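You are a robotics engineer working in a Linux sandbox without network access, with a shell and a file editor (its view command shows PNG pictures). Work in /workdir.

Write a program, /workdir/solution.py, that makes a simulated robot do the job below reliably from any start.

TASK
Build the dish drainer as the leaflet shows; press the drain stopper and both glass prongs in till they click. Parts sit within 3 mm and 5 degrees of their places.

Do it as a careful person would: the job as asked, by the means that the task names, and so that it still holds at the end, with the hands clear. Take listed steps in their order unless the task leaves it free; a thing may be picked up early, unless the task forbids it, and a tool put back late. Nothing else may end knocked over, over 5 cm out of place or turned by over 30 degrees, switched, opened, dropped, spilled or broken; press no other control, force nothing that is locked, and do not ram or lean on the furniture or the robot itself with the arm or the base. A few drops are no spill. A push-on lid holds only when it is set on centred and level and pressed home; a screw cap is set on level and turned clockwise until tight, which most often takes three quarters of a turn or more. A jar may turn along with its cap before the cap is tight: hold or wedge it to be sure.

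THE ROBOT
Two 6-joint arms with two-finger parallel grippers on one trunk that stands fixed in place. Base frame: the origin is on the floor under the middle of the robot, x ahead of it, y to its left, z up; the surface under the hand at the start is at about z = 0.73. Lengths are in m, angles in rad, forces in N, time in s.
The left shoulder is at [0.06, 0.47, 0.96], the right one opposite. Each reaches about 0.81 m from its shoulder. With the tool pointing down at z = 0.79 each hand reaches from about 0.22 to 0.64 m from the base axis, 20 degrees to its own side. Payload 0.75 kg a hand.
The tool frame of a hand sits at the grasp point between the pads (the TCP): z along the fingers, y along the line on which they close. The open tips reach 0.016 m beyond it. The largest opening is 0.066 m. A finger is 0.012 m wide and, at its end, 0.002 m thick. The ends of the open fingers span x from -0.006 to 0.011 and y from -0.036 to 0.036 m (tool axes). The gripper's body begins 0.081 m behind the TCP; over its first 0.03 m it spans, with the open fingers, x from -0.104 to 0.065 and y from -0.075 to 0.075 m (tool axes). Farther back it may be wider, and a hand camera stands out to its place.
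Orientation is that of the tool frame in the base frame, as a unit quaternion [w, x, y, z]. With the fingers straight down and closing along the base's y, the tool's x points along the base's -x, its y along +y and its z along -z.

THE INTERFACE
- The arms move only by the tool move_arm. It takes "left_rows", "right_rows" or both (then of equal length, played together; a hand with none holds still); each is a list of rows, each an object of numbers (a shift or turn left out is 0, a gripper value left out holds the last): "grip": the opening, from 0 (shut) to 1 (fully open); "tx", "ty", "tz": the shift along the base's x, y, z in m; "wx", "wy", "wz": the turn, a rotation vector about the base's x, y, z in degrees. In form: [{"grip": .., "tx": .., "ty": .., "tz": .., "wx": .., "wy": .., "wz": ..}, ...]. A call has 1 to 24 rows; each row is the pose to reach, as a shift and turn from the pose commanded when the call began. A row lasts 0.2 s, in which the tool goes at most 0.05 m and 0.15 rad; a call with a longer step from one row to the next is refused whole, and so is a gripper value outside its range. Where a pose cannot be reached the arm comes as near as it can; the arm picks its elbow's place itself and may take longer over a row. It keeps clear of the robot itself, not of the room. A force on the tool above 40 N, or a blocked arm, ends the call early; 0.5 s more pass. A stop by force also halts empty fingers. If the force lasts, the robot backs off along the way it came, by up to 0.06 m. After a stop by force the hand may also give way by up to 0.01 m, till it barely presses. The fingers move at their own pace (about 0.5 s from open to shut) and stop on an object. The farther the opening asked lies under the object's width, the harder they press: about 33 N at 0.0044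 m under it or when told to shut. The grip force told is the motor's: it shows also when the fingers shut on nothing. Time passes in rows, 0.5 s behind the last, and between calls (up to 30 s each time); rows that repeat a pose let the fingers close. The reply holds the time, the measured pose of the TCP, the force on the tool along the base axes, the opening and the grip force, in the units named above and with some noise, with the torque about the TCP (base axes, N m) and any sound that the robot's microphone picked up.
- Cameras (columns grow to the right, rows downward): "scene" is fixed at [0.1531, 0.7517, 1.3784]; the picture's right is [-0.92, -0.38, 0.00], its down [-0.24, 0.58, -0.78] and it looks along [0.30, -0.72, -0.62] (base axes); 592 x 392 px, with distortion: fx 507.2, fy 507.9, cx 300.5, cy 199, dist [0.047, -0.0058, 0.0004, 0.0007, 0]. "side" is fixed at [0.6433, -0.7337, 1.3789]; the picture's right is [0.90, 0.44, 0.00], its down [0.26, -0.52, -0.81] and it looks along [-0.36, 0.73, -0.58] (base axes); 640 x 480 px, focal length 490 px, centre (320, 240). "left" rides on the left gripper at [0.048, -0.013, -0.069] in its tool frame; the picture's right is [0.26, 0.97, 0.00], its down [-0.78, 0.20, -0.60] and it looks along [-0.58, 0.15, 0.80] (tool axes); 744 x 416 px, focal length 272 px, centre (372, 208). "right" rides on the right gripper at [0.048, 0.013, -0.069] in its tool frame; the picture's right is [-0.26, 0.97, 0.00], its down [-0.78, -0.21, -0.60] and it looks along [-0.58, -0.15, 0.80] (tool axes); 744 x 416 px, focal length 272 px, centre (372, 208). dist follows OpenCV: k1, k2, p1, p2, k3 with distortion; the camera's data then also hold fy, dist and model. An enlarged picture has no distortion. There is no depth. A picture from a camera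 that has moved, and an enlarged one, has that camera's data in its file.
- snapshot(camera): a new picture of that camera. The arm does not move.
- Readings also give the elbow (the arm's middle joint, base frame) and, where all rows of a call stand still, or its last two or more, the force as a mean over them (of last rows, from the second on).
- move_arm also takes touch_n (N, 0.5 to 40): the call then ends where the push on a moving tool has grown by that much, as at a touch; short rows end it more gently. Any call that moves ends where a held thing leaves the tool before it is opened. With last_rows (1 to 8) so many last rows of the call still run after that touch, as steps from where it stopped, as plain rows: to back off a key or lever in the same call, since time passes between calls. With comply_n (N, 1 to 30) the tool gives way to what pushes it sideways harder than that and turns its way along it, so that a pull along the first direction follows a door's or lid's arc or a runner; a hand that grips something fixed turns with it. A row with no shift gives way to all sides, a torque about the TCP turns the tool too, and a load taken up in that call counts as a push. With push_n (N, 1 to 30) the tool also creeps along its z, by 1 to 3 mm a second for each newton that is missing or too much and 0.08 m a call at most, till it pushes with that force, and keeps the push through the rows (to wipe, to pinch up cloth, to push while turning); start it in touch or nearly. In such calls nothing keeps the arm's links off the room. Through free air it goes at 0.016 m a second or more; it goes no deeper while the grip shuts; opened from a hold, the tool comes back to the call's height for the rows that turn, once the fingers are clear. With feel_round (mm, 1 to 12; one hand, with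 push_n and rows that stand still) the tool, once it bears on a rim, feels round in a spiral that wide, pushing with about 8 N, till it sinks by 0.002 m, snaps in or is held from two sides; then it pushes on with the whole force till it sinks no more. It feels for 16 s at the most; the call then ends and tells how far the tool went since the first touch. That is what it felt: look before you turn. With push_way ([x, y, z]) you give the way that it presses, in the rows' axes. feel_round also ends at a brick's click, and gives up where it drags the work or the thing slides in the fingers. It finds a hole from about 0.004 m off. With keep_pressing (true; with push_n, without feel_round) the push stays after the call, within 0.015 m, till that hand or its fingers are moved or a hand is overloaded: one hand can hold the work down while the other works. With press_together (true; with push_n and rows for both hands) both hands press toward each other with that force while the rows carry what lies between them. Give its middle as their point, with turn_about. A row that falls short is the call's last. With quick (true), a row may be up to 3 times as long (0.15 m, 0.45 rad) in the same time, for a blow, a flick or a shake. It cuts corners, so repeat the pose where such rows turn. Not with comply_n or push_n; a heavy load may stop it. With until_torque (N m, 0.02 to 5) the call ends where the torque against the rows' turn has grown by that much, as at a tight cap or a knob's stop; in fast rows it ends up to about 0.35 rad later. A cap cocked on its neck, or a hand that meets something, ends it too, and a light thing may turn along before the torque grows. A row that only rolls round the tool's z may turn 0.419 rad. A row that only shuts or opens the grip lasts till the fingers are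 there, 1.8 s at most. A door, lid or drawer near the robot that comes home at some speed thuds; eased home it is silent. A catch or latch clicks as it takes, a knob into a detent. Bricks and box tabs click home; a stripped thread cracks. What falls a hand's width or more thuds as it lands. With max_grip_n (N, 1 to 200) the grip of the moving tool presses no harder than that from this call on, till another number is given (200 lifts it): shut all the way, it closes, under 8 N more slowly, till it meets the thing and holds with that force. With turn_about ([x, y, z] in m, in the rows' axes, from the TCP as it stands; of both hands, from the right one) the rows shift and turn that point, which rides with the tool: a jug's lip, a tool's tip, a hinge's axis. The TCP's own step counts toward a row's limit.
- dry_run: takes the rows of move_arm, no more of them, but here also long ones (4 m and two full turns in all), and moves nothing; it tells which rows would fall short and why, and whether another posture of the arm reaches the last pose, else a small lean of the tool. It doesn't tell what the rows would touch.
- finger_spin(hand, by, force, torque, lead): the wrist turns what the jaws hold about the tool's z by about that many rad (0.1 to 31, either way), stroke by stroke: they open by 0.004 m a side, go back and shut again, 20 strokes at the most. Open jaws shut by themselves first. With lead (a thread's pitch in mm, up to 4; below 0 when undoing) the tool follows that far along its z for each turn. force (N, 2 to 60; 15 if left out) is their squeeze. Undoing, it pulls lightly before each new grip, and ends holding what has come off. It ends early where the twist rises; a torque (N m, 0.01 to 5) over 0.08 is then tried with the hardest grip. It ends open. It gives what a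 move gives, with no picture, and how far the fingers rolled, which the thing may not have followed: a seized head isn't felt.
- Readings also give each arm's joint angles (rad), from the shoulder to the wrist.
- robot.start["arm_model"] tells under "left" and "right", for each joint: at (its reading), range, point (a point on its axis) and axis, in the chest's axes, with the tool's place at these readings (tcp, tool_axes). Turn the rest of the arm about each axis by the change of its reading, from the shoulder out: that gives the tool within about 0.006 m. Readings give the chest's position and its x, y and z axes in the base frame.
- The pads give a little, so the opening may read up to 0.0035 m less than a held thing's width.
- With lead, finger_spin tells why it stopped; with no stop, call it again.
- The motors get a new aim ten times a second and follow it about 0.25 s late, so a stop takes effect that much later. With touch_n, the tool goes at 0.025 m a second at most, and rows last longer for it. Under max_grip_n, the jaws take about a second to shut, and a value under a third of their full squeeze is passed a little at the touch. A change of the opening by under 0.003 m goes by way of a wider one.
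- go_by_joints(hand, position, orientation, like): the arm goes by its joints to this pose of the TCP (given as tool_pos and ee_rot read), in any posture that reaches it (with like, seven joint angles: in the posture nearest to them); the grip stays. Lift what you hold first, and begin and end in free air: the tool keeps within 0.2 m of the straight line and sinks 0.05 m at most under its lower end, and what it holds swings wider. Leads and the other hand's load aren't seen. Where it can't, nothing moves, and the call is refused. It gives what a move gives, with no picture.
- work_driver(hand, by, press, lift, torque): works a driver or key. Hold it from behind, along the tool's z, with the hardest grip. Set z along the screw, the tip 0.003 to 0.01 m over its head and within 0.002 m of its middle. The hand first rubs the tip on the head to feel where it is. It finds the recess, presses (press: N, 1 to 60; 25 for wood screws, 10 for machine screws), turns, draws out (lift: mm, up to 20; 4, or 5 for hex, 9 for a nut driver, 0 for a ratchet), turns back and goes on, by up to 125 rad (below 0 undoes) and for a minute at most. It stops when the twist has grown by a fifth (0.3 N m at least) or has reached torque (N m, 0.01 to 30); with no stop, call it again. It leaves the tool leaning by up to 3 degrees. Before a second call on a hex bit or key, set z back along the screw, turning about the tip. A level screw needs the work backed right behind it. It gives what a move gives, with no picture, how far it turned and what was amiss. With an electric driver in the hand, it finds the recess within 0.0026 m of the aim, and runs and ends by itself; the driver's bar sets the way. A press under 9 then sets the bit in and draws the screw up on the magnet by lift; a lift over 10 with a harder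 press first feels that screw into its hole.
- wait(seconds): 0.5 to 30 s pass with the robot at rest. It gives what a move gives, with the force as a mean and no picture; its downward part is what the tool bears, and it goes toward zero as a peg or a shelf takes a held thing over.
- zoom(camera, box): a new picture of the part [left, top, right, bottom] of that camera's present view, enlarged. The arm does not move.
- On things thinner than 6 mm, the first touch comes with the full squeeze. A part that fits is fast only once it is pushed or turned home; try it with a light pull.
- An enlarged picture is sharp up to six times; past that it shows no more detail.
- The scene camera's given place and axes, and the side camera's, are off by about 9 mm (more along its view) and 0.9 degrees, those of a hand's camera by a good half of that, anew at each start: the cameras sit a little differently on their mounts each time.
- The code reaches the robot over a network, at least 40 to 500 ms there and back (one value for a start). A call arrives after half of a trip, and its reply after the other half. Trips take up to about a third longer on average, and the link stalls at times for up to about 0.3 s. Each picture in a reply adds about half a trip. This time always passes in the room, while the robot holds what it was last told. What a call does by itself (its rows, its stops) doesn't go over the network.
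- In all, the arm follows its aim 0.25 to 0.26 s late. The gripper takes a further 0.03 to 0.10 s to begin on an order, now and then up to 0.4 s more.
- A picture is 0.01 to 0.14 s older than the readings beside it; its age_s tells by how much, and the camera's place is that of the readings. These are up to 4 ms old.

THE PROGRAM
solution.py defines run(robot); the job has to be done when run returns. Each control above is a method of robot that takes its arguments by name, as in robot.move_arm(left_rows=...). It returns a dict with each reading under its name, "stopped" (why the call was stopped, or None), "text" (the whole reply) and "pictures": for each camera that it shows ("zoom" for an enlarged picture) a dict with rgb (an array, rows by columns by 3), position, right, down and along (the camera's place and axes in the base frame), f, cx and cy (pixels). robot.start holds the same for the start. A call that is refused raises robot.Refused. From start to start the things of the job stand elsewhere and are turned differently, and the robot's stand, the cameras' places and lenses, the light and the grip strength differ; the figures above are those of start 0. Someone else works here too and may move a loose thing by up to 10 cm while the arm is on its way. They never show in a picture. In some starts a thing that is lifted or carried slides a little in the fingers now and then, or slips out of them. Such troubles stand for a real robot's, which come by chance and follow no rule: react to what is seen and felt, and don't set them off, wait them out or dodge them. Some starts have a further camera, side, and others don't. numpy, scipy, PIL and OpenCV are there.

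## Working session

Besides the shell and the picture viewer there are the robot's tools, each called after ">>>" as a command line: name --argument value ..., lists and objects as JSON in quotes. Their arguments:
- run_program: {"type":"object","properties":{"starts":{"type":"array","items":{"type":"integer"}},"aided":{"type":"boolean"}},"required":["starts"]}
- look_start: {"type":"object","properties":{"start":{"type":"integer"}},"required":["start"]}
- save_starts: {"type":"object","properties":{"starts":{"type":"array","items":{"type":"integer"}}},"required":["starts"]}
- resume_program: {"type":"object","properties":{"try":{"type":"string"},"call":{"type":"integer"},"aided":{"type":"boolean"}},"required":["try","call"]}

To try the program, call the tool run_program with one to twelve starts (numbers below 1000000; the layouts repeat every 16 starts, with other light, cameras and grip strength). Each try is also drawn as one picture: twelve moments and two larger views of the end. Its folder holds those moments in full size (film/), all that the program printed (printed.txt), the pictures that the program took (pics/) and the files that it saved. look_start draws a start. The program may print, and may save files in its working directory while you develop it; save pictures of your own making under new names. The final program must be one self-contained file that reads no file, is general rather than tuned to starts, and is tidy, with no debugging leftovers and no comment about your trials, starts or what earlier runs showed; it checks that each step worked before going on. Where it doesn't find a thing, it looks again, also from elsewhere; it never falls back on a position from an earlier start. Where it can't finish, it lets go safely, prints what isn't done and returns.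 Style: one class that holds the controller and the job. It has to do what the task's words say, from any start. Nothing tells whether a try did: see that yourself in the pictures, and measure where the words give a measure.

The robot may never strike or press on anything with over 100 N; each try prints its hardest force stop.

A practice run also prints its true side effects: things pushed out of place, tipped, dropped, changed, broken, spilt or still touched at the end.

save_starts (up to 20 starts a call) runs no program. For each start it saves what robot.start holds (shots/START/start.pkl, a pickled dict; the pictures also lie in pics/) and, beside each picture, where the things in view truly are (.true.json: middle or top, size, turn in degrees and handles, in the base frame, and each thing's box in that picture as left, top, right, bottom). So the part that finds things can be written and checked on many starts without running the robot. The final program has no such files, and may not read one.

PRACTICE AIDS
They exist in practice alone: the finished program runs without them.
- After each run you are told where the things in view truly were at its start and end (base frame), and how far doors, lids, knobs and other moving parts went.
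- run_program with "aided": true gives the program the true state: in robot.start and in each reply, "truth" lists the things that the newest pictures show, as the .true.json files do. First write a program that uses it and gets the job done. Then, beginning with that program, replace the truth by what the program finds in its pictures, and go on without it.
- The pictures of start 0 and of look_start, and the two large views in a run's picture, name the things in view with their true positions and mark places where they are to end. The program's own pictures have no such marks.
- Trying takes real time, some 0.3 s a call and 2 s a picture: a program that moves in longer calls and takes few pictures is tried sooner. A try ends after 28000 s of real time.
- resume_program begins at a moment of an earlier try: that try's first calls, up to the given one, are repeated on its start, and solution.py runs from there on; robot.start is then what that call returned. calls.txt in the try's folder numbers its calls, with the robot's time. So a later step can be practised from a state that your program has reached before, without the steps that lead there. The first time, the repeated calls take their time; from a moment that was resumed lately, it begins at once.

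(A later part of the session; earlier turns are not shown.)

>>> run_program --starts '[404,405,406,407,408,409,410,411,412,413,414,415]'

```text
start 404: the program ran to its end; ended at 901 s after 603 calls; force stops 0; side effects: none; picture: runs/040_start404/film.png
truly, at the start (base frame, m): drainer base middle [0.536, 0.055, 0.742], turned -85.0 degrees; drainer rail middle [0.37, 0.336, 0.741], turned -70.0 degrees; drainer rail middle [0.359, -0.008, 0.741], turned -80.0 degrees; plate hoop middle [0.567, 0.433, 0.789], turned -86.0 degrees; plate hoop middle [0.57, 0.395, 0.789], turned -86.0 degrees; plate hoop middle [0.572, 0.357, 0.789], turned -86.0 degrees; plate hoop middle [0.574, 0.319, 0.789], turned -86.0 degrees; plate hoop middle [0.577, 0.281, 0.789], turned -86.0 degrees; cutlery cup middle [0.482, -0.206, 0.775], turned -108.0 degrees; cup divider middle [0.369, -0.18, 0.792], turned -80.0 degrees; glass prong middle [0.599, -0.208, 0.793], turned 87.0 degrees; glass prong middle [0.596, -0.26, 0.793], turned 87.0 degrees; drain stopper middle [0.705, -0.34, 0.743], turned -32.0 degrees; divider rack middle [0.369, -0.18, 0.75], turned -80.0 degrees; prong holder middle [0.598, -0.234, 0.74], turned -93.0 degrees; hoop holder middle [0.572, 0.357, 0.752], turned -86.0 degrees
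truly, at the end (base frame, m): drainer base middle [0.443, 0.065, 0.742], turned -83.0 degrees; drainer rail middle [0.492, 0.119, 0.749], turned 97.0 degrees; drainer rail middle [0.383, 0.105, 0.749], turned -83.0 degrees; plate hoop middle [0.429, 0.175, 0.789], turned -83.0 degrees; plate hoop middle [0.434, 0.143, 0.789], turned -83.0 degrees; plate hoop middle [0.437, 0.111, 0.789], turned -83.0 degrees; plate hoop middle [0.441, 0.08, 0.789], turned -83.0 degrees; plate hoop middle [0.446, 0.048, 0.789], turned -82.0 degrees; cutlery cup middle [0.499, -0.041, 0.783], turned -83.0 degrees; cup divider middle [0.499, -0.041, 0.794], turned 97.0 degrees; glass prong middle [0.419, -0.023, 0.797], turned 97.0 degrees; glass prong middle [0.425, -0.072, 0.797], turned 97.0 degrees; drain stopper middle [0.383, -0.052, 0.754], turned -47.0 degrees; hoop holder middle [0.569, 0.358, 0.752], turned -86.0 degrees; divider rack middle [0.369, -0.18, 0.75], turned -80.0 degrees; prong holder middle [0.598, -0.233, 0.74], turned -93.0 degrees
Setback: the rail is not where it was

start 405: the program ran to its end; ended at 880 s after 647 calls; force stops 0; side effects: none; picture: runs/040_start405/film.png
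truly, at the start (base frame, m): drainer base middle [0.458, -0.071, 0.742], turned -88.0 degrees; drainer rail middle [0.271, 0.098, 0.741], turned 116.0 degrees; drainer rail middle [0.27, -0.167, 0.741], turned -109.0 degrees; plate hoop middle [0.495, 0.345, 0.789], turned -71.0 degrees; plate hoop middle [0.507, 0.309, 0.789], turned -71.0 degrees; plate hoop middle [0.52, 0.273, 0.789], turned -71.0 degrees; plate hoop middle [0.532, 0.237, 0.789], turned -71.0 degrees; plate hoop middle [0.545, 0.201, 0.789], turned -71.0 degrees; cutlery cup middle [0.294, -0.419, 0.775], turned -78.0 degrees; cup divider middle [0.284, -0.318, 0.792], turned -96.0 degrees; glass prong middle [0.549, -0.338, 0.793], turned 61.0 degrees; glass prong middle [0.524, -0.383, 0.793], turned 61.0 degrees; drain stopper middle [0.412, -0.439, 0.743], turned -85.0 degrees; divider rack middle [0.284, -0.318, 0.75], turned -96.0 degrees; hoop holder middle [0.52, 0.273, 0.752], turned -71.0 degrees; prong holder middle [0.537, -0.361, 0.74], turned -119.0 degrees
truly, at the end (base frame, m): drainer base middle [0.375, 0.006, 0.742], turned -94.0 degrees; drainer rail middle [0.433, 0.05, 0.749], turned 86.0 degrees; drainer rail middle [0.323, 0.056, 0.749], turned -94.0 degrees; plate hoop middle [0.382, 0.117, 0.789], turned -93.0 degrees; plate hoop middle [0.38, 0.085, 0.789], turned -93.0 degrees; plate hoop middle [0.378, 0.053, 0.789], turned -93.0 degrees; plate hoop middle [0.376, 0.021, 0.789], turned -93.0 degrees; plate hoop middle [0.374, -0.011, 0.789], turned -93.0 degrees; cutlery cup middle [0.411, -0.109, 0.783], turned -94.0 degrees; cup divider middle [0.412, -0.108, 0.794], turned -94.0 degrees; glass prong middle [0.333, -0.125, 0.797], turned 117.0 degrees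; glass prong middle [0.336, -0.076, 0.797], turned 117.0 degrees; drain stopper middle [0.294, -0.098, 0.754], turned -52.0 degrees; divider rack middle [0.284, -0.318, 0.75], turned -96.0 degrees; prong holder middle [0.534, -0.361, 0.74], turned -119.0 degrees; hoop holder middle [0.52, 0.277, 0.752], turned -71.0 degrees
Setback: the rail slipped out of the fingers

start 406: the program ran to its end; ended at 980 s after 594 calls; force stops 0; side effects: none; picture: runs/040_start406/film.png
truly, at the start (base frame, m): drainer base middle [0.42, -0.047, 0.742], turned -89.0 degrees; drainer rail middle [0.269, 0.088, 0.741], turned 89.0 degrees; drainer rail middle [0.263, -0.155, 0.741], turned -84.0 degrees; plate hoop middle [0.481, 0.342, 0.789], turned -107.0 degrees; plate hoop middle [0.47, 0.306, 0.789], turned -107.0 degrees; plate hoop middle [0.459, 0.269, 0.789], turned -107.0 degrees; plate hoop middle [0.448, 0.233, 0.789], turned -107.0 degrees; plate hoop middle [0.438, 0.197, 0.789], turned -107.0 degrees; cutlery cup middle [0.307, -0.379, 0.775], turned 8.0 degrees; cup divider middle [0.435, -0.37, 0.792], turned -85.0 degrees; glass prong middle [0.522, -0.333, 0.793], turned 87.0 degrees; glass prong middle [0.519, -0.385, 0.793], turned 87.0 degrees; drain stopper middle [0.235, -0.286, 0.743], turned -135.0 degrees; hoop holder middle [0.459, 0.269, 0.752], turned -107.0 degrees; divider rack middle [0.435, -0.37, 0.75], turned -85.0 degrees; leaflet middle [0.678, -0.092, 0.863], turned -89.0 degrees
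truly, at the end (base frame, m): drainer base middle [0.329, -0.01, 0.742], turned -88.0 degrees; drainer rail middle [0.382, 0.039, 0.749], turned 91.0 degrees; drainer rail middle [0.272, 0.035, 0.749], turned -89.0 degrees; plate hoop middle [0.326, 0.101, 0.789], turned -88.0 degrees; plate hoop middle [0.326, 0.069, 0.789], turned -88.0 degrees; plate hoop middle [0.328, 0.037, 0.789], turned -88.0 degrees; plate hoop middle [0.329, 0.005, 0.789], turned -88.0 degrees; plate hoop middle [0.328, -0.027, 0.789], turned -88.0 degrees; cutlery cup middle [0.375, -0.122, 0.783], turned -88.0 degrees; cup divider middle [0.375, -0.121, 0.794], turned -89.0 degrees; glass prong middle [0.297, -0.095, 0.797], turned 122.0 degrees; glass prong middle [0.298, -0.145, 0.797], turned 152.0 degrees; drain stopper middle [0.258, -0.121, 0.754], turned -109.0 degrees; divider rack middle [0.437, -0.369, 0.75], turned -86.0 degrees; prong holder middle [0.52, -0.359, 0.74], turned -93.0 degrees; hoop holder middle [0.458, 0.27, 0.752], turned -106.0 degrees

start 407: the program ran to its end; ended at 847 s after 569 calls; force stops 0; side effects: none; picture: runs/040_start407/film.png
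truly, at the start (base frame, m): drainer base middle [0.471, -0.08, 0.742], turned -93.0 degrees; drainer rail middle [0.364, 0.214, 0.741], turned 108.0 degrees; drainer rail middle [0.287, 0.059, 0.741], turned -89.0 degrees; plate hoop middle [0.538, 0.351, 0.789], turned -98.0 degrees; plate hoop middle [0.533, 0.313, 0.789], turned -98.0 degrees; plate hoop middle [0.527, 0.276, 0.789], turned -98.0 degrees; plate hoop middle [0.522, 0.238, 0.789], turned -98.0 degrees; plate hoop middle [0.516, 0.2, 0.789], turned -98.0 degrees; cutlery cup middle [0.299, -0.235, 0.775], turned -175.0 degrees; cup divider middle [0.48, -0.449, 0.792], turned -65.0 degrees; glass prong middle [0.566, -0.293, 0.793], turned 95.0 degrees; glass prong middle [0.571, -0.345, 0.793], turned 95.0 degrees; drain stopper middle [0.321, -0.124, 0.743], turned -153.0 degrees; prong holder middle [0.568, -0.319, 0.74], turned -85.0 degrees; hoop holder middle [0.527, 0.276, 0.752], turned -98.0 degrees; divider rack middle [0.48, -0.449, 0.75], turned -65.0 degrees
truly, at the end (base frame, m): drainer base middle [0.378, 0.001, 0.742], turned -90.0 degrees; drainer rail middle [0.323, 0.047, 0.749], turned -90.0 degrees; drainer rail middle [0.433, 0.048, 0.749], turned -90.0 degrees; plate hoop middle [0.379, 0.048, 0.789], turned -90.0 degrees; plate hoop middle [0.378, 0.112, 0.789], turned -90.0 degrees; plate hoop middle [0.379, 0.08, 0.789], turned -90.0 degrees; plate hoop middle [0.377, 0.016, 0.789], turned -90.0 degrees; plate hoop middle [0.377, -0.017, 0.789], turned -89.0 degrees; cutlery cup middle [0.421, -0.112, 0.783], turned 90.0 degrees; cup divider middle [0.421, -0.112, 0.794], turned 90.0 degrees; glass prong middle [0.343, -0.133, 0.797], turned 150.0 degrees;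 glass prong middle [0.343, -0.083, 0.797], turned 150.0 degrees; drain stopper middle [0.303, -0.108, 0.754], turned -160.0 degrees; divider rack middle [0.481, -0.448, 0.75], turned -66.0 degrees; hoop holder middle [0.523, 0.278, 0.752], turned -97.0 degrees; prong holder middle [0.566, -0.319, 0.74], turned -83.0 degrees
Setback: the cup is not where it was

start 408: the program ran to its end; ended at 719 s after 548 calls; force stops 0; side effects: none; picture: runs/040_start408/film.png
truly, at the start (base frame, m): drainer base middle [0.468, -0.022, 0.742], turned -89.0 degrees; drainer rail middle [0.299, 0.111, 0.741], turned -80.0 degrees; drainer rail middle [0.328, -0.118, 0.741], turned -90.0 degrees; plate hoop middle [0.499, 0.406, 0.789], turned -96.0 degrees; plate hoop middle [0.495, 0.369, 0.789], turned -96.0 degrees; plate hoop middle [0.491, 0.331, 0.789], turned -96.0 degrees; plate hoop middle [0.487, 0.293, 0.789], turned -96.0 degrees; plate hoop middle [0.484, 0.255, 0.789], turned -96.0 degrees; cutlery cup middle [0.338, -0.343, 0.775], turned -115.0 degrees; cup divider middle [0.435, -0.386, 0.792], turned -97.0 degrees; glass prong middle [0.568, -0.276, 0.793], turned 91.0 degrees; glass prong middle [0.568, -0.328, 0.793], turned 91.0 degrees; drain stopper middle [0.283, -0.251, 0.743], turned -162.0 degrees; hoop holder middle [0.491, 0.331, 0.752], turned -96.0 degrees; divider rack middle [0.435, -0.386, 0.75], turned -97.0 degrees; prong holder middle [0.568, -0.302, 0.74], turned -89.0 degrees
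truly, at the end (base frame, m): drainer base middle [0.396, 0.038, 0.742], turned -88.0 degrees; drainer rail middle [0.339, 0.083, 0.749], turned -88.0 degrees; drainer rail middle [0.449, 0.088, 0.749], turned -88.0 degrees; plate hoop middle [0.394, 0.117, 0.789], turned -87.0 degrees; plate hoop middle [0.393, 0.149, 0.789], turned -87.0 degrees; plate hoop middle [0.396, 0.053, 0.789], turned -87.0 degrees; plate hoop middle [0.394, 0.085, 0.789], turned -88.0 degrees; plate hoop middle [0.397, 0.021, 0.789], turned -87.0 degrees; cutlery cup middle [0.444, -0.073, 0.783], turned -88.0 degrees; cup divider middle [0.444, -0.072, 0.794], turned -88.0 degrees; glass prong middle [0.367, -0.097, 0.797], turned 123.0 degrees; glass prong middle [0.365, -0.047, 0.797], turned 152.0 degrees; drain stopper middle [0.326, -0.074, 0.754], turned 178.0 degrees; divider rack middle [0.434, -0.385, 0.75], turned -97.0 degrees; hoop holder middle [0.49, 0.331, 0.752], turned -95.0 degrees; prong holder middle [0.568, -0.302, 0.74], turned -89.0 degrees

start 409: the program ran to its end; ended at 1272 s after 631 calls; force stops 0; side effects: none; picture: runs/040_start409/film.png
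truly, at the start (base frame, m): drainer base middle [0.488, -0.054, 0.742], turned -88.0 degrees; drainer rail middle [0.302, 0.19, 0.741], turned 75.0 degrees; drainer rail middle [0.313, -0.098, 0.741], turned 112.0 degrees; plate hoop middle [0.439, 0.314, 0.789], turned -93.0 degrees; plate hoop middle [0.437, 0.276, 0.789], turned -93.0 degrees; plate hoop middle [0.435, 0.238, 0.789], turned -93.0 degrees; plate hoop middle [0.433, 0.2, 0.789], turned -93.0 degrees; plate hoop middle [0.431, 0.162, 0.789], turned -93.0 degrees; cutlery cup middle [0.45, -0.299, 0.775], turned -168.0 degrees; cup divider middle [0.519, -0.448, 0.792], turned -73.0 degrees; glass prong middle [0.548, -0.263, 0.793], turned 90.0 degrees; glass prong middle [0.548, -0.315, 0.793], turned 90.0 degrees; drain stopper middle [0.383, -0.346, 0.743], turned -88.0 degrees; prong holder middle [0.548, -0.289, 0.74], turned -90.0 degrees; divider rack middle [0.519, -0.448, 0.75], turned -73.0 degrees; hoop holder middle [0.435, 0.238, 0.752], turned -93.0 degrees
truly, at the end (base frame, m): drainer base middle [0.419, -0.047, 0.742], turned -90.0 degrees; drainer rail middle [0.473, 0.001, 0.749], turned -89.0 degrees; drainer rail middle [0.363, -0.001, 0.749], turned 90.0 degrees; plate hoop middle [0.419, -0.066, 0.789], turned -89.0 degrees; plate hoop middle [0.417, 0.064, 0.789], turned -90.0 degrees; plate hoop middle [0.418, 0.0, 0.789], turned 91.0 degrees; plate hoop middle [0.417, 0.032, 0.789], turned -89.0 degrees; plate hoop middle [0.418, -0.032, 0.789], turned -89.0 degrees; cutlery cup middle [0.514, -0.303, 0.77], turned 174.0 degrees; cup divider middle [0.519, -0.448, 0.792], turned -73.0 degrees; glass prong middle [0.576, -0.263, 0.793], turned 94.0 degrees;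 glass prong middle [0.577, -0.31, 0.794], turned 95.0 degrees; drain stopper middle [0.346, -0.157, 0.754], turned -67.0 degrees; divider rack middle [0.519, -0.448, 0.75], turned -73.0 degrees; hoop holder middle [0.436, 0.237, 0.752], turned -92.0 degrees; press knob middle [0.348, 0.665, 0.738], turned 90.0 degrees
Setback: left hand out of reach, approached as far as the arm can
Setback: the cup slipped out of the fingers
Setback: the cup is not where it was
Setback: the cup is not where it was
Setback: the cup is not where it was
Setback: the cup is not where it was
Setback: the cup is not where it was
Setback: the cup is not where it was
Setback: the cup is not where it was
Setback: the cup is not where it was
Setback: the cup is not where it was
Setback: the cup is not where it was
Setback: the cup is not where it was
Not fitted: cup, divider, prong, prong

start 410: the program ran to its end; ended at 835 s after 577 calls; force stops 0; side effects: none; picture: runs/040_start410/film.png
truly, at the start (base frame, m): drainer base middle [0.571, 0.01, 0.742], turned -89.0 degrees; drainer rail middle [0.419, 0.261, 0.741], turned -96.0 degrees; drainer rail middle [0.386, -0.091, 0.741], turned -91.0 degrees; plate hoop middle [0.604, 0.447, 0.789], turned -118.0 degrees; plate hoop middle [0.586, 0.413, 0.789], turned -118.0 degrees; plate hoop middle [0.568, 0.38, 0.789], turned -118.0 degrees; plate hoop middle [0.55, 0.346, 0.789], turned -118.0 degrees; plate hoop middle [0.532, 0.313, 0.789], turned -118.0 degrees; cutlery cup middle [0.437, -0.345, 0.775], turned 45.0 degrees; cup divider middle [0.549, -0.297, 0.792], turned -73.0 degrees; glass prong middle [0.709, -0.201, 0.793], turned 91.0 degrees; glass prong middle [0.71, -0.253, 0.793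], turned 91.0 degrees; drain stopper middle [0.48, -0.244, 0.743], turned 84.0 degrees; hoop holder middle [0.568, 0.38, 0.752], turned -118.0 degrees
truly, at the end (base frame, m): drainer base middle [0.476, 0.076, 0.742], turned -89.0 degrees; drainer rail middle [0.42, 0.121, 0.749], turned 91.0 degrees; drainer rail middle [0.53, 0.124, 0.749], turned -89.0 degrees; plate hoop middle [0.476, 0.059, 0.789], turned -88.0 degrees; plate hoop middle [0.475, 0.091, 0.789], turned -89.0 degrees; plate hoop middle [0.474, 0.155, 0.789], turned -89.0 degrees; plate hoop middle [0.473, 0.187, 0.789], turned -89.0 degrees; plate hoop middle [0.474, 0.123, 0.789], turned -88.0 degrees; cutlery cup middle [0.522, -0.036, 0.783], turned -89.0 degrees; cup divider middle [0.521, -0.036, 0.794], turned 91.0 degrees; glass prong middle [0.445, -0.059, 0.797], turned -150.0 degrees; glass prong middle [0.444, -0.009, 0.797], turned 150.0 degrees; drain stopper middle [0.404, -0.035, 0.754], turned -7.0 degrees; hoop holder middle [0.567, 0.38, 0.752], turned -118.0 degrees; divider rack middle [0.548, -0.298, 0.75], turned -72.0 degrees

start 411: the program ran to its end; ended at 736 s after 573 calls; force stops 0; side effects: none; picture: runs/040_start411/film.png
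truly, at the start (base frame, m): drainer base middle [0.552, 0.047, 0.742], turned -86.0 degrees; drainer rail middle [0.365, 0.237, 0.741], turned 68.0 degrees; drainer rail middle [0.337, -0.167, 0.741], turned 90.0 degrees; plate hoop middle [0.553, 0.441, 0.789], turned -100.0 degrees; plate hoop middle [0.546, 0.404, 0.789], turned -100.0 degrees; plate hoop middle [0.54, 0.366, 0.789], turned -100.0 degrees; plate hoop middle [0.533, 0.329, 0.789], turned -100.0 degrees; plate hoop middle [0.527, 0.291, 0.789], turned -100.0 degrees; cutlery cup middle [0.424, -0.212, 0.775], turned 20.0 degrees; cup divider middle [0.509, -0.293, 0.792], turned -98.0 degrees; glass prong middle [0.591, -0.193, 0.793], turned 93.0 degrees; glass prong middle [0.593, -0.245, 0.793], turned 93.0 degrees; drain stopper middle [0.529, -0.378, 0.743], turned -3.0 degrees; hoop holder middle [0.54, 0.366, 0.752], turned -100.0 degrees; divider rack middle [0.509, -0.293, 0.75], turned -98.0 degrees; prong holder middle [0.592, -0.219, 0.74], turned -87.0 degrees
truly, at the end (base frame, m): drainer base middle [0.456, 0.068, 0.742], turned -85.0 degrees; drainer rail middle [0.397, 0.11, 0.749], turned 95.0 degrees; drainer rail middle [0.507, 0.12, 0.749], turned 95.0 degrees; plate hoop middle [0.455, 0.083, 0.789], turned -85.0 degrees; plate hoop middle [0.449, 0.147, 0.789], turned -85.0 degrees; plate hoop middle [0.447, 0.179, 0.789], turned -85.0 degrees; plate hoop middle [0.452, 0.115, 0.789], turned -85.0 degrees; plate hoop middle [0.458, 0.051, 0.789], turned -84.0 degrees; cutlery cup middle [0.509, -0.04, 0.783], turned -85.0 degrees; cup divider middle [0.509, -0.04, 0.794], turned -85.0 degrees; glass prong middle [0.429, -0.018, 0.797], turned 124.0 degrees; glass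 prong middle [0.434, -0.068, 0.797], turned 94.0 degrees; drain stopper middle [0.392, -0.047, 0.754], turned -22.0 degrees; hoop holder middle [0.539, 0.367, 0.752], turned -99.0 degrees; divider rack middle [0.508, -0.293, 0.75], turned -98.0 degrees; prong holder middle [0.593, -0.221, 0.74], turned -87.0 degrees

start 412: the program ran to its end; ended at 869 s after 675 calls; force stops 0; side effects: none; picture: runs/040_start412/film.png
truly, at the start (base frame, m): drainer base middle [0.474, -0.095, 0.742], turned -92.0 degrees; drainer rail middle [0.303, 0.167, 0.741], turned -103.0 degrees; drainer rail middle [0.325, -0.089, 0.741], turned -86.0 degrees; plate hoop middle [0.496, 0.3, 0.789], turned -112.0 degrees; plate hoop middle [0.481, 0.264, 0.789], turned -112.0 degrees; plate hoop middle [0.466, 0.229, 0.789], turned -112.0 degrees; plate hoop middle [0.452, 0.194, 0.789], turned -112.0 degrees; plate hoop middle [0.437, 0.159, 0.789], turned -112.0 degrees; cutlery cup middle [0.431, -0.313, 0.775], turned -94.0 degrees; cup divider middle [0.447, -0.404, 0.792], turned -55.0 degrees; glass prong middle [0.564, -0.309, 0.793], turned 90.0 degrees; glass prong middle [0.564, -0.361, 0.793], turned 90.0 degrees; drain stopper middle [0.371, -0.373, 0.743], turned 84.0 degrees; hoop holder middle [0.466, 0.229, 0.752], turned -112.0 degrees; divider rack middle [0.447, -0.404, 0.75], turned -55.0 degrees
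truly, at the end (base frame, m): drainer base middle [0.383, -0.067, 0.742], turned -94.0 degrees; drainer rail middle [0.332, -0.017, 0.749], turned 86.0 degrees; drainer rail middle [0.441, -0.023, 0.749], turned 86.0 degrees; plate hoop middle [0.384, -0.052, 0.789], turned 86.0 degrees; plate hoop middle [0.383, -0.084, 0.789], turned -93.0 degrees; plate hoop middle [0.391, 0.044, 0.789], turned -94.0 degrees; plate hoop middle [0.388, 0.012, 0.789], turned -94.0 degrees; plate hoop middle [0.387, -0.02, 0.789], turned -94.0 degrees; cutlery cup middle [0.419, -0.182, 0.783], turned -94.0 degrees; cup divider middle [0.419, -0.183, 0.794], turned 86.0 degrees; glass prong middle [0.344, -0.149, 0.797], turned 115.0 degrees; glass prong middle [0.34, -0.198, 0.797], turned 145.0 degrees; drain stopper middle [0.302, -0.171, 0.754], turned 72.0 degrees; divider rack middle [0.448, -0.404, 0.75], turned -55.0 degrees; prong holder middle [0.564, -0.335, 0.74], turned -90.0 degrees; hoop holder middle [0.465, 0.23, 0.752], turned -112.0 degrees

start 413: the program ran to its end; ended at 1088 s after 651 calls; force stops 0; side effects: none; picture: runs/040_start413/film.png
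truly, at the start (base frame, m): drainer base middle [0.543, -0.07, 0.742], turned -90.0 degrees; drainer rail middle [0.369, -0.004, 0.741], turned -115.0 degrees; drainer rail middle [0.366, -0.306, 0.741], turned 91.0 degrees; plate hoop middle [0.567, 0.336, 0.789], turned -98.0 degrees; plate hoop middle [0.561, 0.299, 0.789], turned -98.0 degrees; plate hoop middle [0.556, 0.261, 0.789], turned -98.0 degrees; plate hoop middle [0.551, 0.223, 0.789], turned -98.0 degrees; plate hoop middle [0.546, 0.186, 0.789], turned -98.0 degrees; cutlery cup middle [0.595, -0.423, 0.775], turned -75.0 degrees; cup divider middle [0.481, -0.313, 0.792], turned -63.0 degrees; glass prong middle [0.597, -0.284, 0.793], turned 88.0 degrees; glass prong middle [0.595, -0.336, 0.793], turned 88.0 degrees; drain stopper middle [0.423, -0.495, 0.743], turned -177.0 degrees; divider rack middle [0.481, -0.313, 0.75], turned -63.0 degrees; prong holder middle [0.596, -0.31, 0.74], turned -92.0 degrees; leaflet middle [0.768, -0.106, 0.863], turned -91.0 degrees
truly, at the end (base frame, m): drainer base middle [0.437, -0.026, 0.742], turned -88.0 degrees; drainer rail middle [0.491, 0.024, 0.749], turned -88.0 degrees; drainer rail middle [0.381, 0.019, 0.749], turned -88.0 degrees; plate hoop middle [0.434, 0.085, 0.789], turned -87.0 degrees; plate hoop middle [0.435, 0.053, 0.789], turned -88.0 degrees; plate hoop middle [0.436, 0.021, 0.789], turned -88.0 degrees; plate hoop middle [0.437, -0.043, 0.789], turned 92.0 degrees; plate hoop middle [0.437, -0.011, 0.789], turned -88.0 degrees; cutlery cup middle [0.485, -0.137, 0.783], turned -88.0 degrees; cup divider middle [0.484, -0.137, 0.794], turned 92.0 degrees; glass prong middle [0.407, -0.111, 0.797], turned 93.0 degrees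; glass prong middle [0.408, -0.161, 0.797], turned 92.0 degrees; drain stopper middle [0.368, -0.137, 0.754], turned -137.0 degrees; divider rack middle [0.48, -0.313, 0.75], turned -64.0 degrees; hoop holder middle [0.558, 0.26, 0.752], turned -97.0 degrees; press knob middle [0.398, 0.665, 0.738], turned 90.0 degrees
Setback: the hoop slipped out of the fingers

start 414: the program ran to its end; ended at 1220 s after 690 calls; force stops 0; side effects: none; picture: runs/040_start414/film.png
truly, at the start (base frame, m): drainer base middle [0.427, -0.129, 0.742], turned 90.0 degrees; drainer rail middle [0.248, 0.086, 0.741], turned -82.0 degrees; drainer rail middle [0.269, -0.189, 0.741], turned -97.0 degrees; plate hoop middle [0.418, 0.282, 0.789], turned -60.0 degrees; plate hoop middle [0.437, 0.249, 0.789], turned -60.0 degrees; plate hoop middle [0.455, 0.216, 0.789], turned -60.0 degrees; plate hoop middle [0.474, 0.183, 0.789], turned -60.0 degrees; plate hoop middle [0.493, 0.15, 0.789], turned -60.0 degrees; cutlery cup middle [0.542, -0.487, 0.775], turned 139.0 degrees; cup divider middle [0.261, -0.358, 0.792], turned -121.0 degrees; glass prong middle [0.527, -0.337, 0.793], turned 90.0 degrees; glass prong middle [0.527, -0.389, 0.793], turned 90.0 degrees; drain stopper middle [0.404, -0.453, 0.743], turned 169.0 degrees; prong holder middle [0.527, -0.363, 0.74], turned -90.0 degrees; divider rack middle [0.261, -0.358, 0.75], turned -121.0 degrees; hoop holder middle [0.455, 0.216, 0.752], turned -60.0 degrees
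truly, at the end (base frame, m): drainer base middle [0.326, -0.081, 0.742], turned 93.0 degrees; drainer rail middle [0.383, -0.125, 0.749], turned -87.0 degrees; drainer rail middle [0.273, -0.131, 0.749], turned -87.0 degrees; plate hoop middle [0.325, -0.064, 0.789], turned 93.0 degrees; plate hoop middle [0.33, -0.16, 0.789], turned 93.0 degrees; plate hoop middle [0.332, -0.192, 0.789], turned 93.0 degrees; plate hoop middle [0.329, -0.129, 0.789], turned -87.0 degrees; plate hoop middle [0.326, -0.096, 0.789], turned -87.0 degrees; cutlery cup middle [0.276, 0.029, 0.783], turned 92.0 degrees; cup divider middle [0.276, 0.029, 0.794], turned -87.0 degrees; glass prong middle [0.354, 0.054, 0.797], turned 122.0 degrees; glass prong middle [0.356, 0.004, 0.797], turned 151.0 degrees; drain stopper middle [0.395, 0.031, 0.754], turned 148.0 degrees; divider rack middle [0.261, -0.358, 0.75], turned -121.0 degrees; prong holder middle [0.527, -0.362, 0.74], turned -89.0 degrees; short mould wall middle [0.402, 0.635, 0.767], turned -90.0 degrees

start 415: the program ran to its end; ended at 1140 s after 677 calls; force stops 0; side effects: none; picture: runs/040_start415/film.png
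truly, at the start (base frame, m): drainer base middle [0.452, 0.084, 0.742], turned -92.0 degrees; drainer rail middle [0.224, 0.269, 0.741], turned 86.0 degrees; drainer rail middle [0.213, -0.151, 0.741], turned 90.0 degrees; plate hoop middle [0.335, 0.473, 0.789], turned -77.0 degrees; plate hoop middle [0.343, 0.436, 0.789], turned -77.0 degrees; plate hoop middle [0.352, 0.399, 0.789], turned -77.0 degrees; plate hoop middle [0.36, 0.362, 0.789], turned -77.0 degrees; plate hoop middle [0.368, 0.324, 0.789], turned -77.0 degrees; cutlery cup middle [0.3, -0.148, 0.775], turned -62.0 degrees; cup divider middle [0.437, -0.257, 0.792], turned -57.0 degrees; glass prong middle [0.542, -0.173, 0.793], turned 86.0 degrees; glass prong middle [0.538, -0.225, 0.793], turned 86.0 degrees; drain stopper middle [0.409, -0.18, 0.743], turned 121.0 degrees; hoop holder middle [0.352, 0.399, 0.752], turned -77.0 degrees; divider rack middle [0.437, -0.257, 0.75], turned -57.0 degrees; prong holder middle [0.54, -0.199, 0.74], turned -94.0 degrees
truly, at the end (base frame, m): drainer base middle [0.359, 0.069, 0.742], turned -90.0 degrees; drainer rail middle [0.304, 0.116, 0.749], turned 90.0 degrees; drainer rail middle [0.414, 0.116, 0.749], turned -90.0 degrees; plate hoop middle [0.359, 0.18, 0.789], turned -90.0 degrees; plate hoop middle [0.359, 0.148, 0.789], turned -90.0 degrees; plate hoop middle [0.358, 0.116, 0.789], turned -90.0 degrees; plate hoop middle [0.358, 0.084, 0.789], turned -90.0 degrees; plate hoop middle [0.359, 0.052, 0.789], turned -89.0 degrees; cutlery cup middle [0.401, -0.044, 0.783], turned -90.0 degrees; cup divider middle [0.401, -0.043, 0.794], turned 90.0 degrees; glass prong middle [0.324, -0.065, 0.797], turned 119.0 degrees; glass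 prong middle [0.324, -0.015, 0.797], turned 120.0 degrees; drain stopper middle [0.284, -0.04, 0.754], turned 99.0 degrees; hoop holder middle [0.353, 0.398, 0.752], turned -78.0 degrees; divider rack middle [0.437, -0.257, 0.75], turned -57.0 degrees; prong holder middle [0.539, -0.2, 0.74], turned -94.0 degrees
Setback: the rail is not where it was
Setback: left hand out of reach, approached as far as the arm can
Setback: left hand out of reach, approached as far as the arm can
Setback: the rail is not seen in the hand
Setback: the rail is not seen in the hand
Setback: the rail is not seen in the hand
Setback: the rail is not seen in the hand
Setback: the rail is not seen in the hand
```

View /workdir/runs/040_start409/film.png

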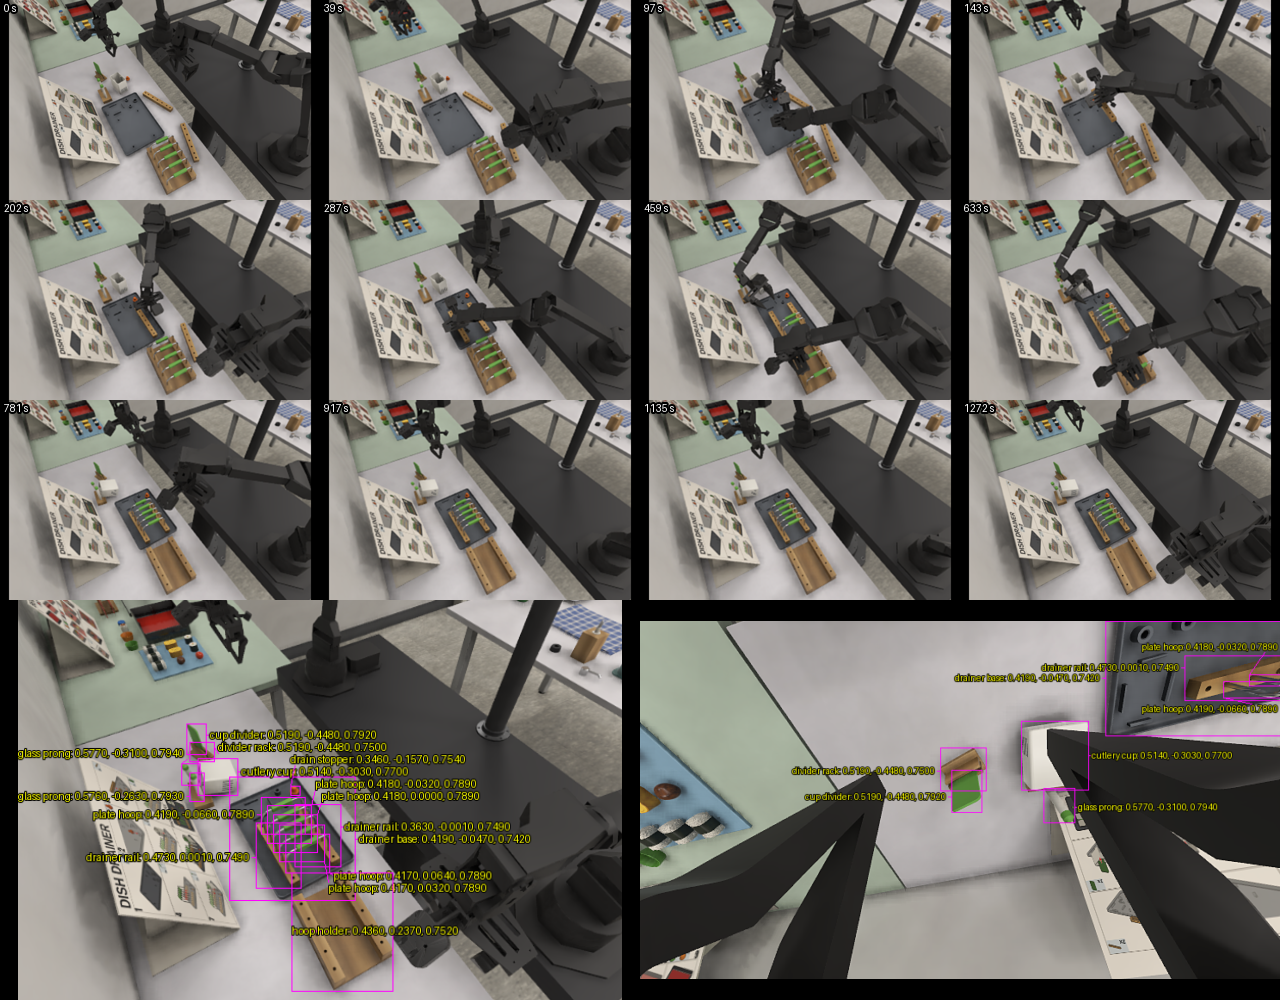

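```bash
cd /workdir; cat dev/raw.py; grep -n -i "slip\|left the\|thud\|reach" runs/040_start409/calls.txt | head -20; sed -n 1,5p runs/040_start409/calls.txt; ls runs/040_start409/pics | tail -130 | tr '\n' ' '
```

```text
"raw.py RUN cols scale calls... (runs without a log)"
from off import *
from PIL import Image
def rawmap(d):
    calls=[l.split() for l in open(f'/workdir/runs/{d}/calls.txt')]
    mine=[(int(c[0]),float(c[1])) for c in calls if len(c)>3 and c[3] in('snapshot','zoom')]
    theirs=sorted((f for f in glob.glob(f'/workdir/runs/{d}/pics/*.png') if not os.path.basename(f).startswith('000')),key=lambda f:int(os.path.basename(f).split('_')[0]))
    return {n:(t,f) for (n,t),f in zip(mine,theirs)}
if __name__=='__main__':
    R=rawmap(sys.argv[1]); ims=[]
    for n in map(int,sys.argv[4:]):
        n=min(R,key=lambda k:abs(k-n)); t,f=R[n]; im=np.array(Image.open(f).convert('RGB')).astype('f4')
        im=np.clip(im*min(2.5,200/np.percentile(im,95)),0,255).astype(np.uint8); s=float(sys.argv[3])
        im=cv2.resize(im,(int(744*s),int(416*s)),interpolation=cv2.INTER_AREA); cv2.putText(im,'%d %ds %s'%(n,t,os.path.basename(f)),(3,12),0,.45,(255,255,0)); ims.append(im)
    mont(ims,'/workdir/tmp/a.png',int(sys.argv[2]))
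1 3.3 s move_arm
2 3.8 s snapshot
3 6.7 s move_arm
4 7.2 s snapshot
5 9.5 s move_arm
516_left.json 516_left.png 518_left.json 518_left.png 520_left.json 520_left.png 523_right.json 523_right.png 525_left.json 525_left.png 527_right.json 527_right.png 529_left.json 529_left.png 531_right.json 531_right.png 533_left.json 533_left.png 538_left.json 538_left.png 540_left.json 540_left.png 544_left.json 544_left.png 546_left.json 546_left.png 548_right.json 548_right.png 550_left.json 550_left.png 552_right.json 552_right.png 554_left.json 554_left.png 556_right.json 556_right.png 558_left.json 558_left.png 563_left.json 563_left.png 565_left.json 565_left.png 569_left.json 569_left.png 571_left.json 571_left.png 576_left.json 576_left.png 578_left.json 578_left.png 581_left.json 581_left.png 585_left.json 585_left.png 590_left.json 590_left.png 592_left.json 592_left.png 594_left.json 594_left.png 596_left.json 596_left.png 598_right.json 598_right.png 600_left.json 600_left.png 602_right.json 602_right.png 604_left.json 604_left.png 606_right.json 606_right.png 609_left.json 609_left.png 615_left.json 615_left.png 617_left.json 617_left.png 620_left.json 620_left.png 622_left.json 622_left.png 624_right.json 624_right.png 626_left.json 626_left.png 628_right.json 628_right.png 630_left.json 630_left.png 632_right.json 632_right.png 634_left.json 634_left.png 640_left.json 640_left.png 642_left.json 642_left.png 645_left.json 645_left.png 647_left.json 647_left.png 652_left.json 652_left.png 654_left.json 654_left.png 656_left.json 656_left.png 658_left.json 658_left.png 661_right.json 661_right.png 663_left.json 663_left.png 665_right.json 665_right.png 667_left.json 667_left.png 669_right.json 669_right.png 671_left.json 671_left.png 676_left.json 676_left.png 678_left.json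 678_left.png 681_left.json 681_left.png 685_left.json 685_left.png 
```

```bash
cd /workdir; awk '$2>560 && $2<830' runs/040_start409/calls.txt | awk '{printf "%s:%s:%s ", $1,$2,substr($4,1,2)}'; echo; ls runs/040_start409/film; ls runs/040_start409/pics/*.png | wc -l; grep -c "snapshot\|zoom" runs/040_start409/calls.txt
```

```text
313:560.2:mo 314:562.0:mo 315:562.5:sn 316:563.2:sn 317:566.0:mo 318:567.8:mo 319:569.1:mo 320:569.6:zo 321:570.3:sn 322:572.1:mo 323:573.5:mo 324:574.9:mo 325:576.2:mo 326:576.7:zo 327:577.3:sn 328:579.1:mo 329:580.4:mo 330:581.9:mo 331:583.5:mo 332:584.9:mo 333:586.3:mo 334:587.6:mo 335:589.0:mo 336:590.5:mo 337:591.9:mo 338:593.2:mo 339:595.2:mo 340:598.0:mo 341:599.4:mo 342:600.7:mo 343:602.1:mo 344:604.5:mo 345:604.9:zo 346:605.6:sn 347:614.1:mo 348:619.3:mo 349:619.8:sn 350:622.0:mo 351:622.5:sn 352:624.4:mo 353:626.0:mo 354:627.5:mo 355:629.1:mo 356:630.4:mo 357:633.4:mo 358:633.9:sn 359:642.0:mo 360:647.0:mo 361:650.8:mo 362:653.0:mo 363:655.2:mo 364:655.6:sn 365:656.3:sn 366:658.5:mo 367:659.0:sn 368:660.6:mo 369:662.2:mo 370:663.7:mo 371:665.1:mo 372:666.5:mo 373:667.9:mo 374:669.2:mo 375:671.6:mo 376:673.8:mo 377:676.0:mo 378:676.5:sn 379:680.0:mo 380:685.0:mo 381:685.5:sn 382:686.1:sn 383:689.0:mo 384:690.6:mo 385:692.2:mo 386:693.5:mo 387:694.9:mo 388:695.4:zo 389:696.1:sn 390:698.0:mo 391:699.4:mo 392:699.8:zo 393:700.6:sn 394:702.5:mo 395:703.8:mo 396:705.2:mo 397:706.6:mo 398:708.1:mo 399:709.5:mo 400:710.9:mo 401:712.2:mo 402:713.6:mo 403:715.0:mo 404:716.4:mo 405:717.7:mo 406:719.7:mo 407:722.5:mo 408:723.9:mo 409:725.2:mo 410:726.6:mo 411:729.0:mo 412:729.5:zo 413:730.1:sn 414:737.1:mo 415:740.7:mo 416:741.1:sn 417:743.4:mo 418:743.8:sn 419:745.6:mo 420:747.2:mo 421:748.8:mo 422:750.1:mo 423:752.0:mo 424:755.0:mo 425:755.5:sn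 426:758.9:mo 427:762.1:mo 428:762.5:sn 429:768.8:mo 430:769.2:sn 431:772.7:mo 432:773.2:sn 433:777.9:mo 434:778.4:sn 435:781.5:mo 436:781.9:sn 437:784.2:mo 438:784.7:sn 439:787.0:mo 440:787.4:sn 441:789.7:mo 442:790.1:sn 443:792.4:mo 444:792.9:sn 445:802.0:mo 446:802.5:sn 447:804.1:mo 448:805.3:mo 449:807.6:mo 450:813.7:mo 451:814.1:sn 452:818.3:mo 453:818.8:sn 454:825.0:mo 
00_0s.png
01_39s.png
02_97s.png
03_143s.png
04_202s.png
05_287s.png
06_459s.png
07_633s.png
08_781s.png
09_917s.png
10_1135s.png
11_1272s.png
194
190
```

```bash
cd /workdir/dev; python3 raw.py 040_start409 2 1 416 418 425 428 430 432 434 446
```

```text
(no output)
```

View /workdir/tmp/a.png

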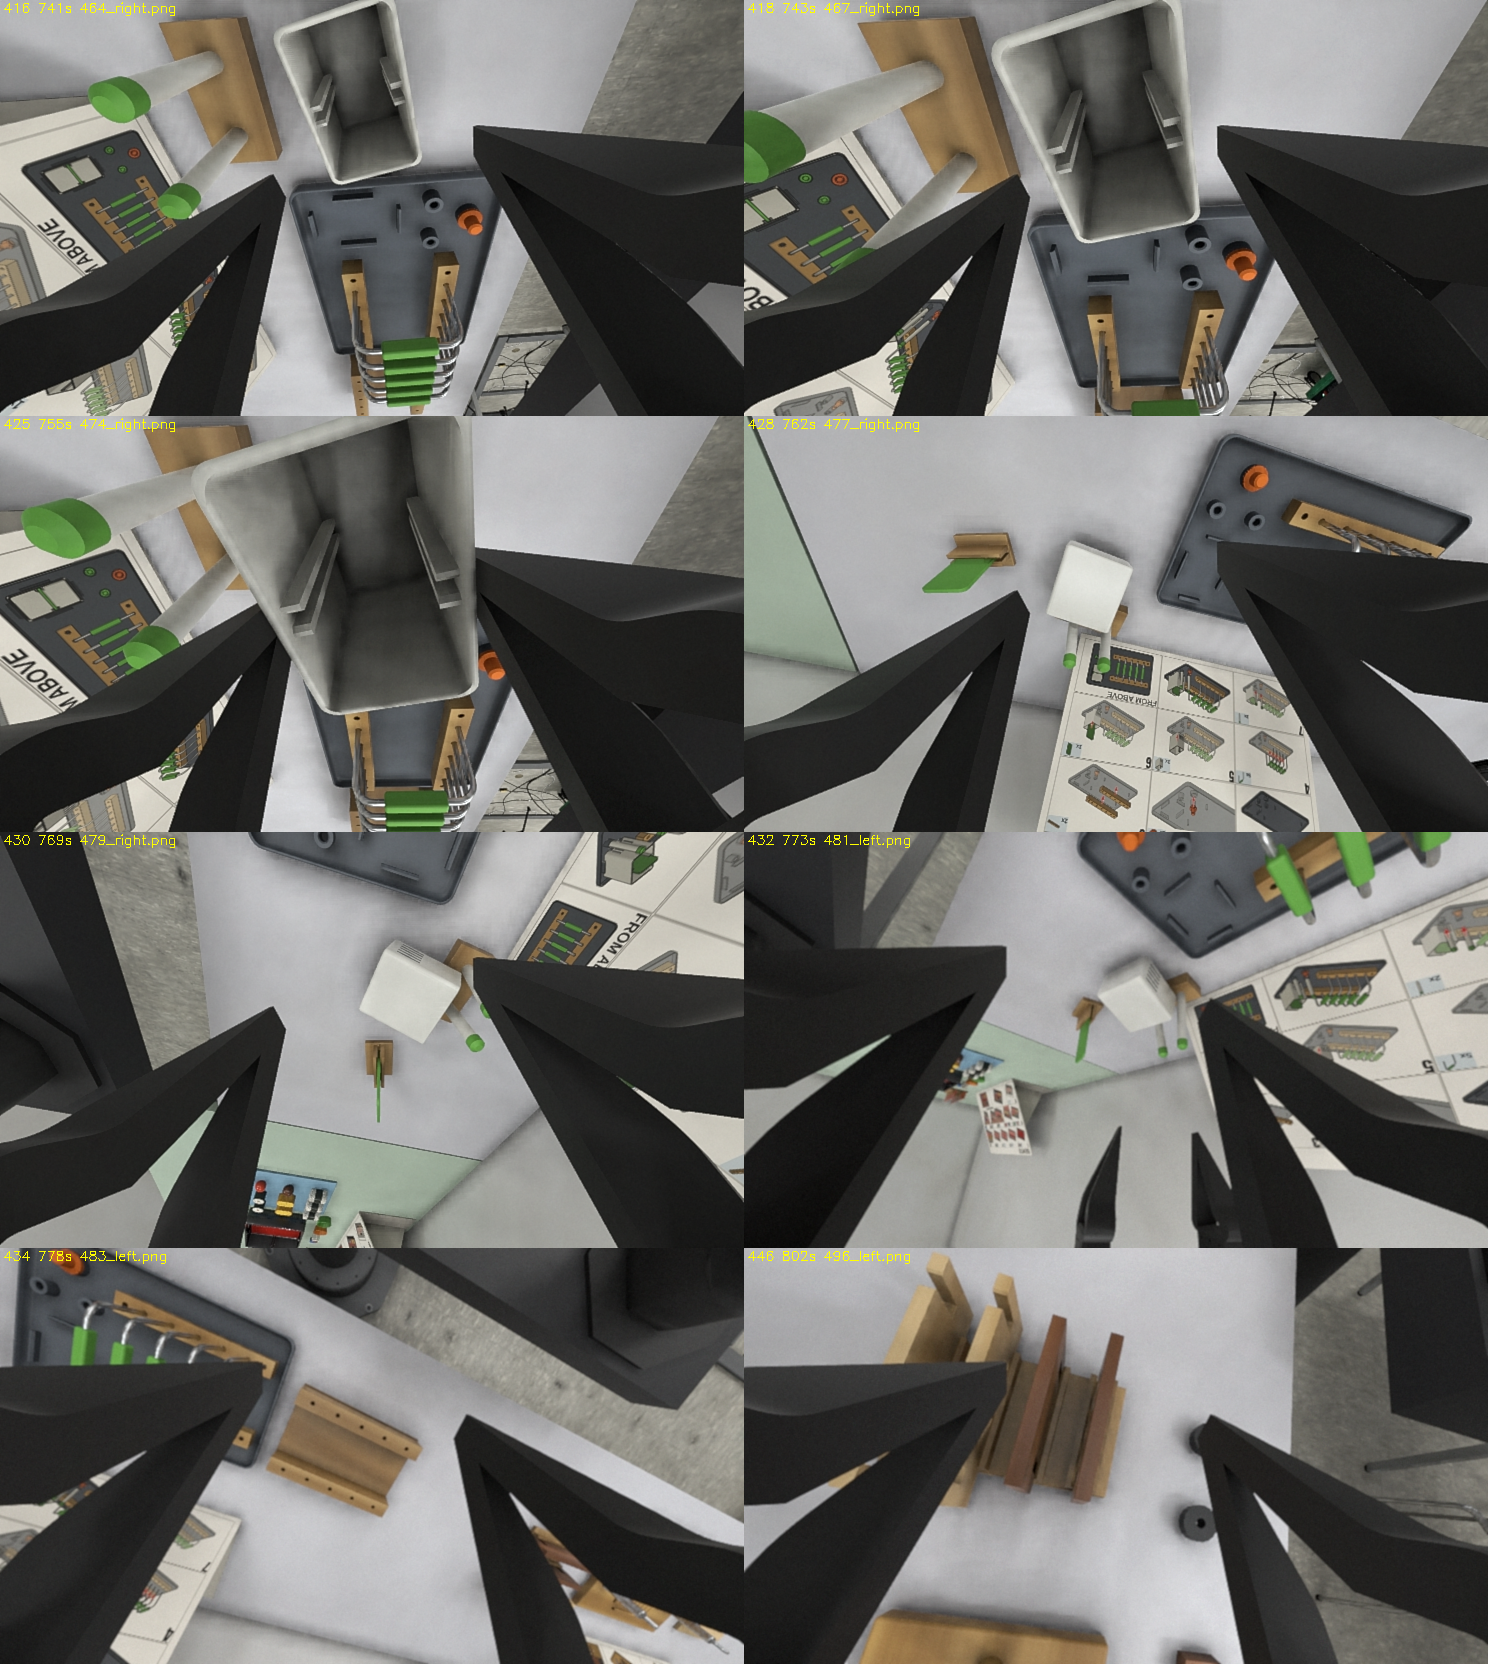

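```bash
cd /workdir; awk '$2>60 && $2<520' runs/040_start415/calls.txt | awk '$4!="move_arm"{printf "%s:%d:%s ", $1,$2,substr($4,1,2)}'; echo
```

```text
35:65:sn 39:78:sn 40:78:sn 45:86:zo 46:86:sn 49:89:zo 50:90:sn 60:104:zo 61:104:sn 63:116:sn 65:119:sn 70:129:sn 72:135:sn 74:140:sn 76:151:sn 78:154:sn 85:165:sn 88:175:sn 90:177:sn 103:200:sn 104:200:sn 109:218:sn 110:219:sn 115:226:zo 116:226:sn 119:230:zo 120:230:sn 134:250:zo 135:250:sn 138:262:sn 146:284:sn 148:287:sn 157:312:sn 159:314:sn 166:325:sn 170:340:sn 171:341:sn 177:350:zo 178:350:sn 182:355:zo 183:356:sn 184:356:sn 186:360:sn 187:360:sn 192:367:zo 193:367:sn 194:368:sn 196:371:sn 197:372:sn 202:379:zo 203:379:sn 204:380:sn 206:383:sn 207:384:sn 213:392:zo 214:392:sn 215:393:sn 217:396:sn 218:397:sn 223:404:zo 224:404:sn 225:405:sn 228:413:sn 229:414:sn 235:428:sn 237:434:sn 239:436:sn 241:444:sn 243:449:sn 245:451:sn 247:462:sn 249:465:sn 256:476:sn 261:497:sn 262:498:sn 268:506:zo 269:507:sn 273:511:zo 274:512:sn 
```

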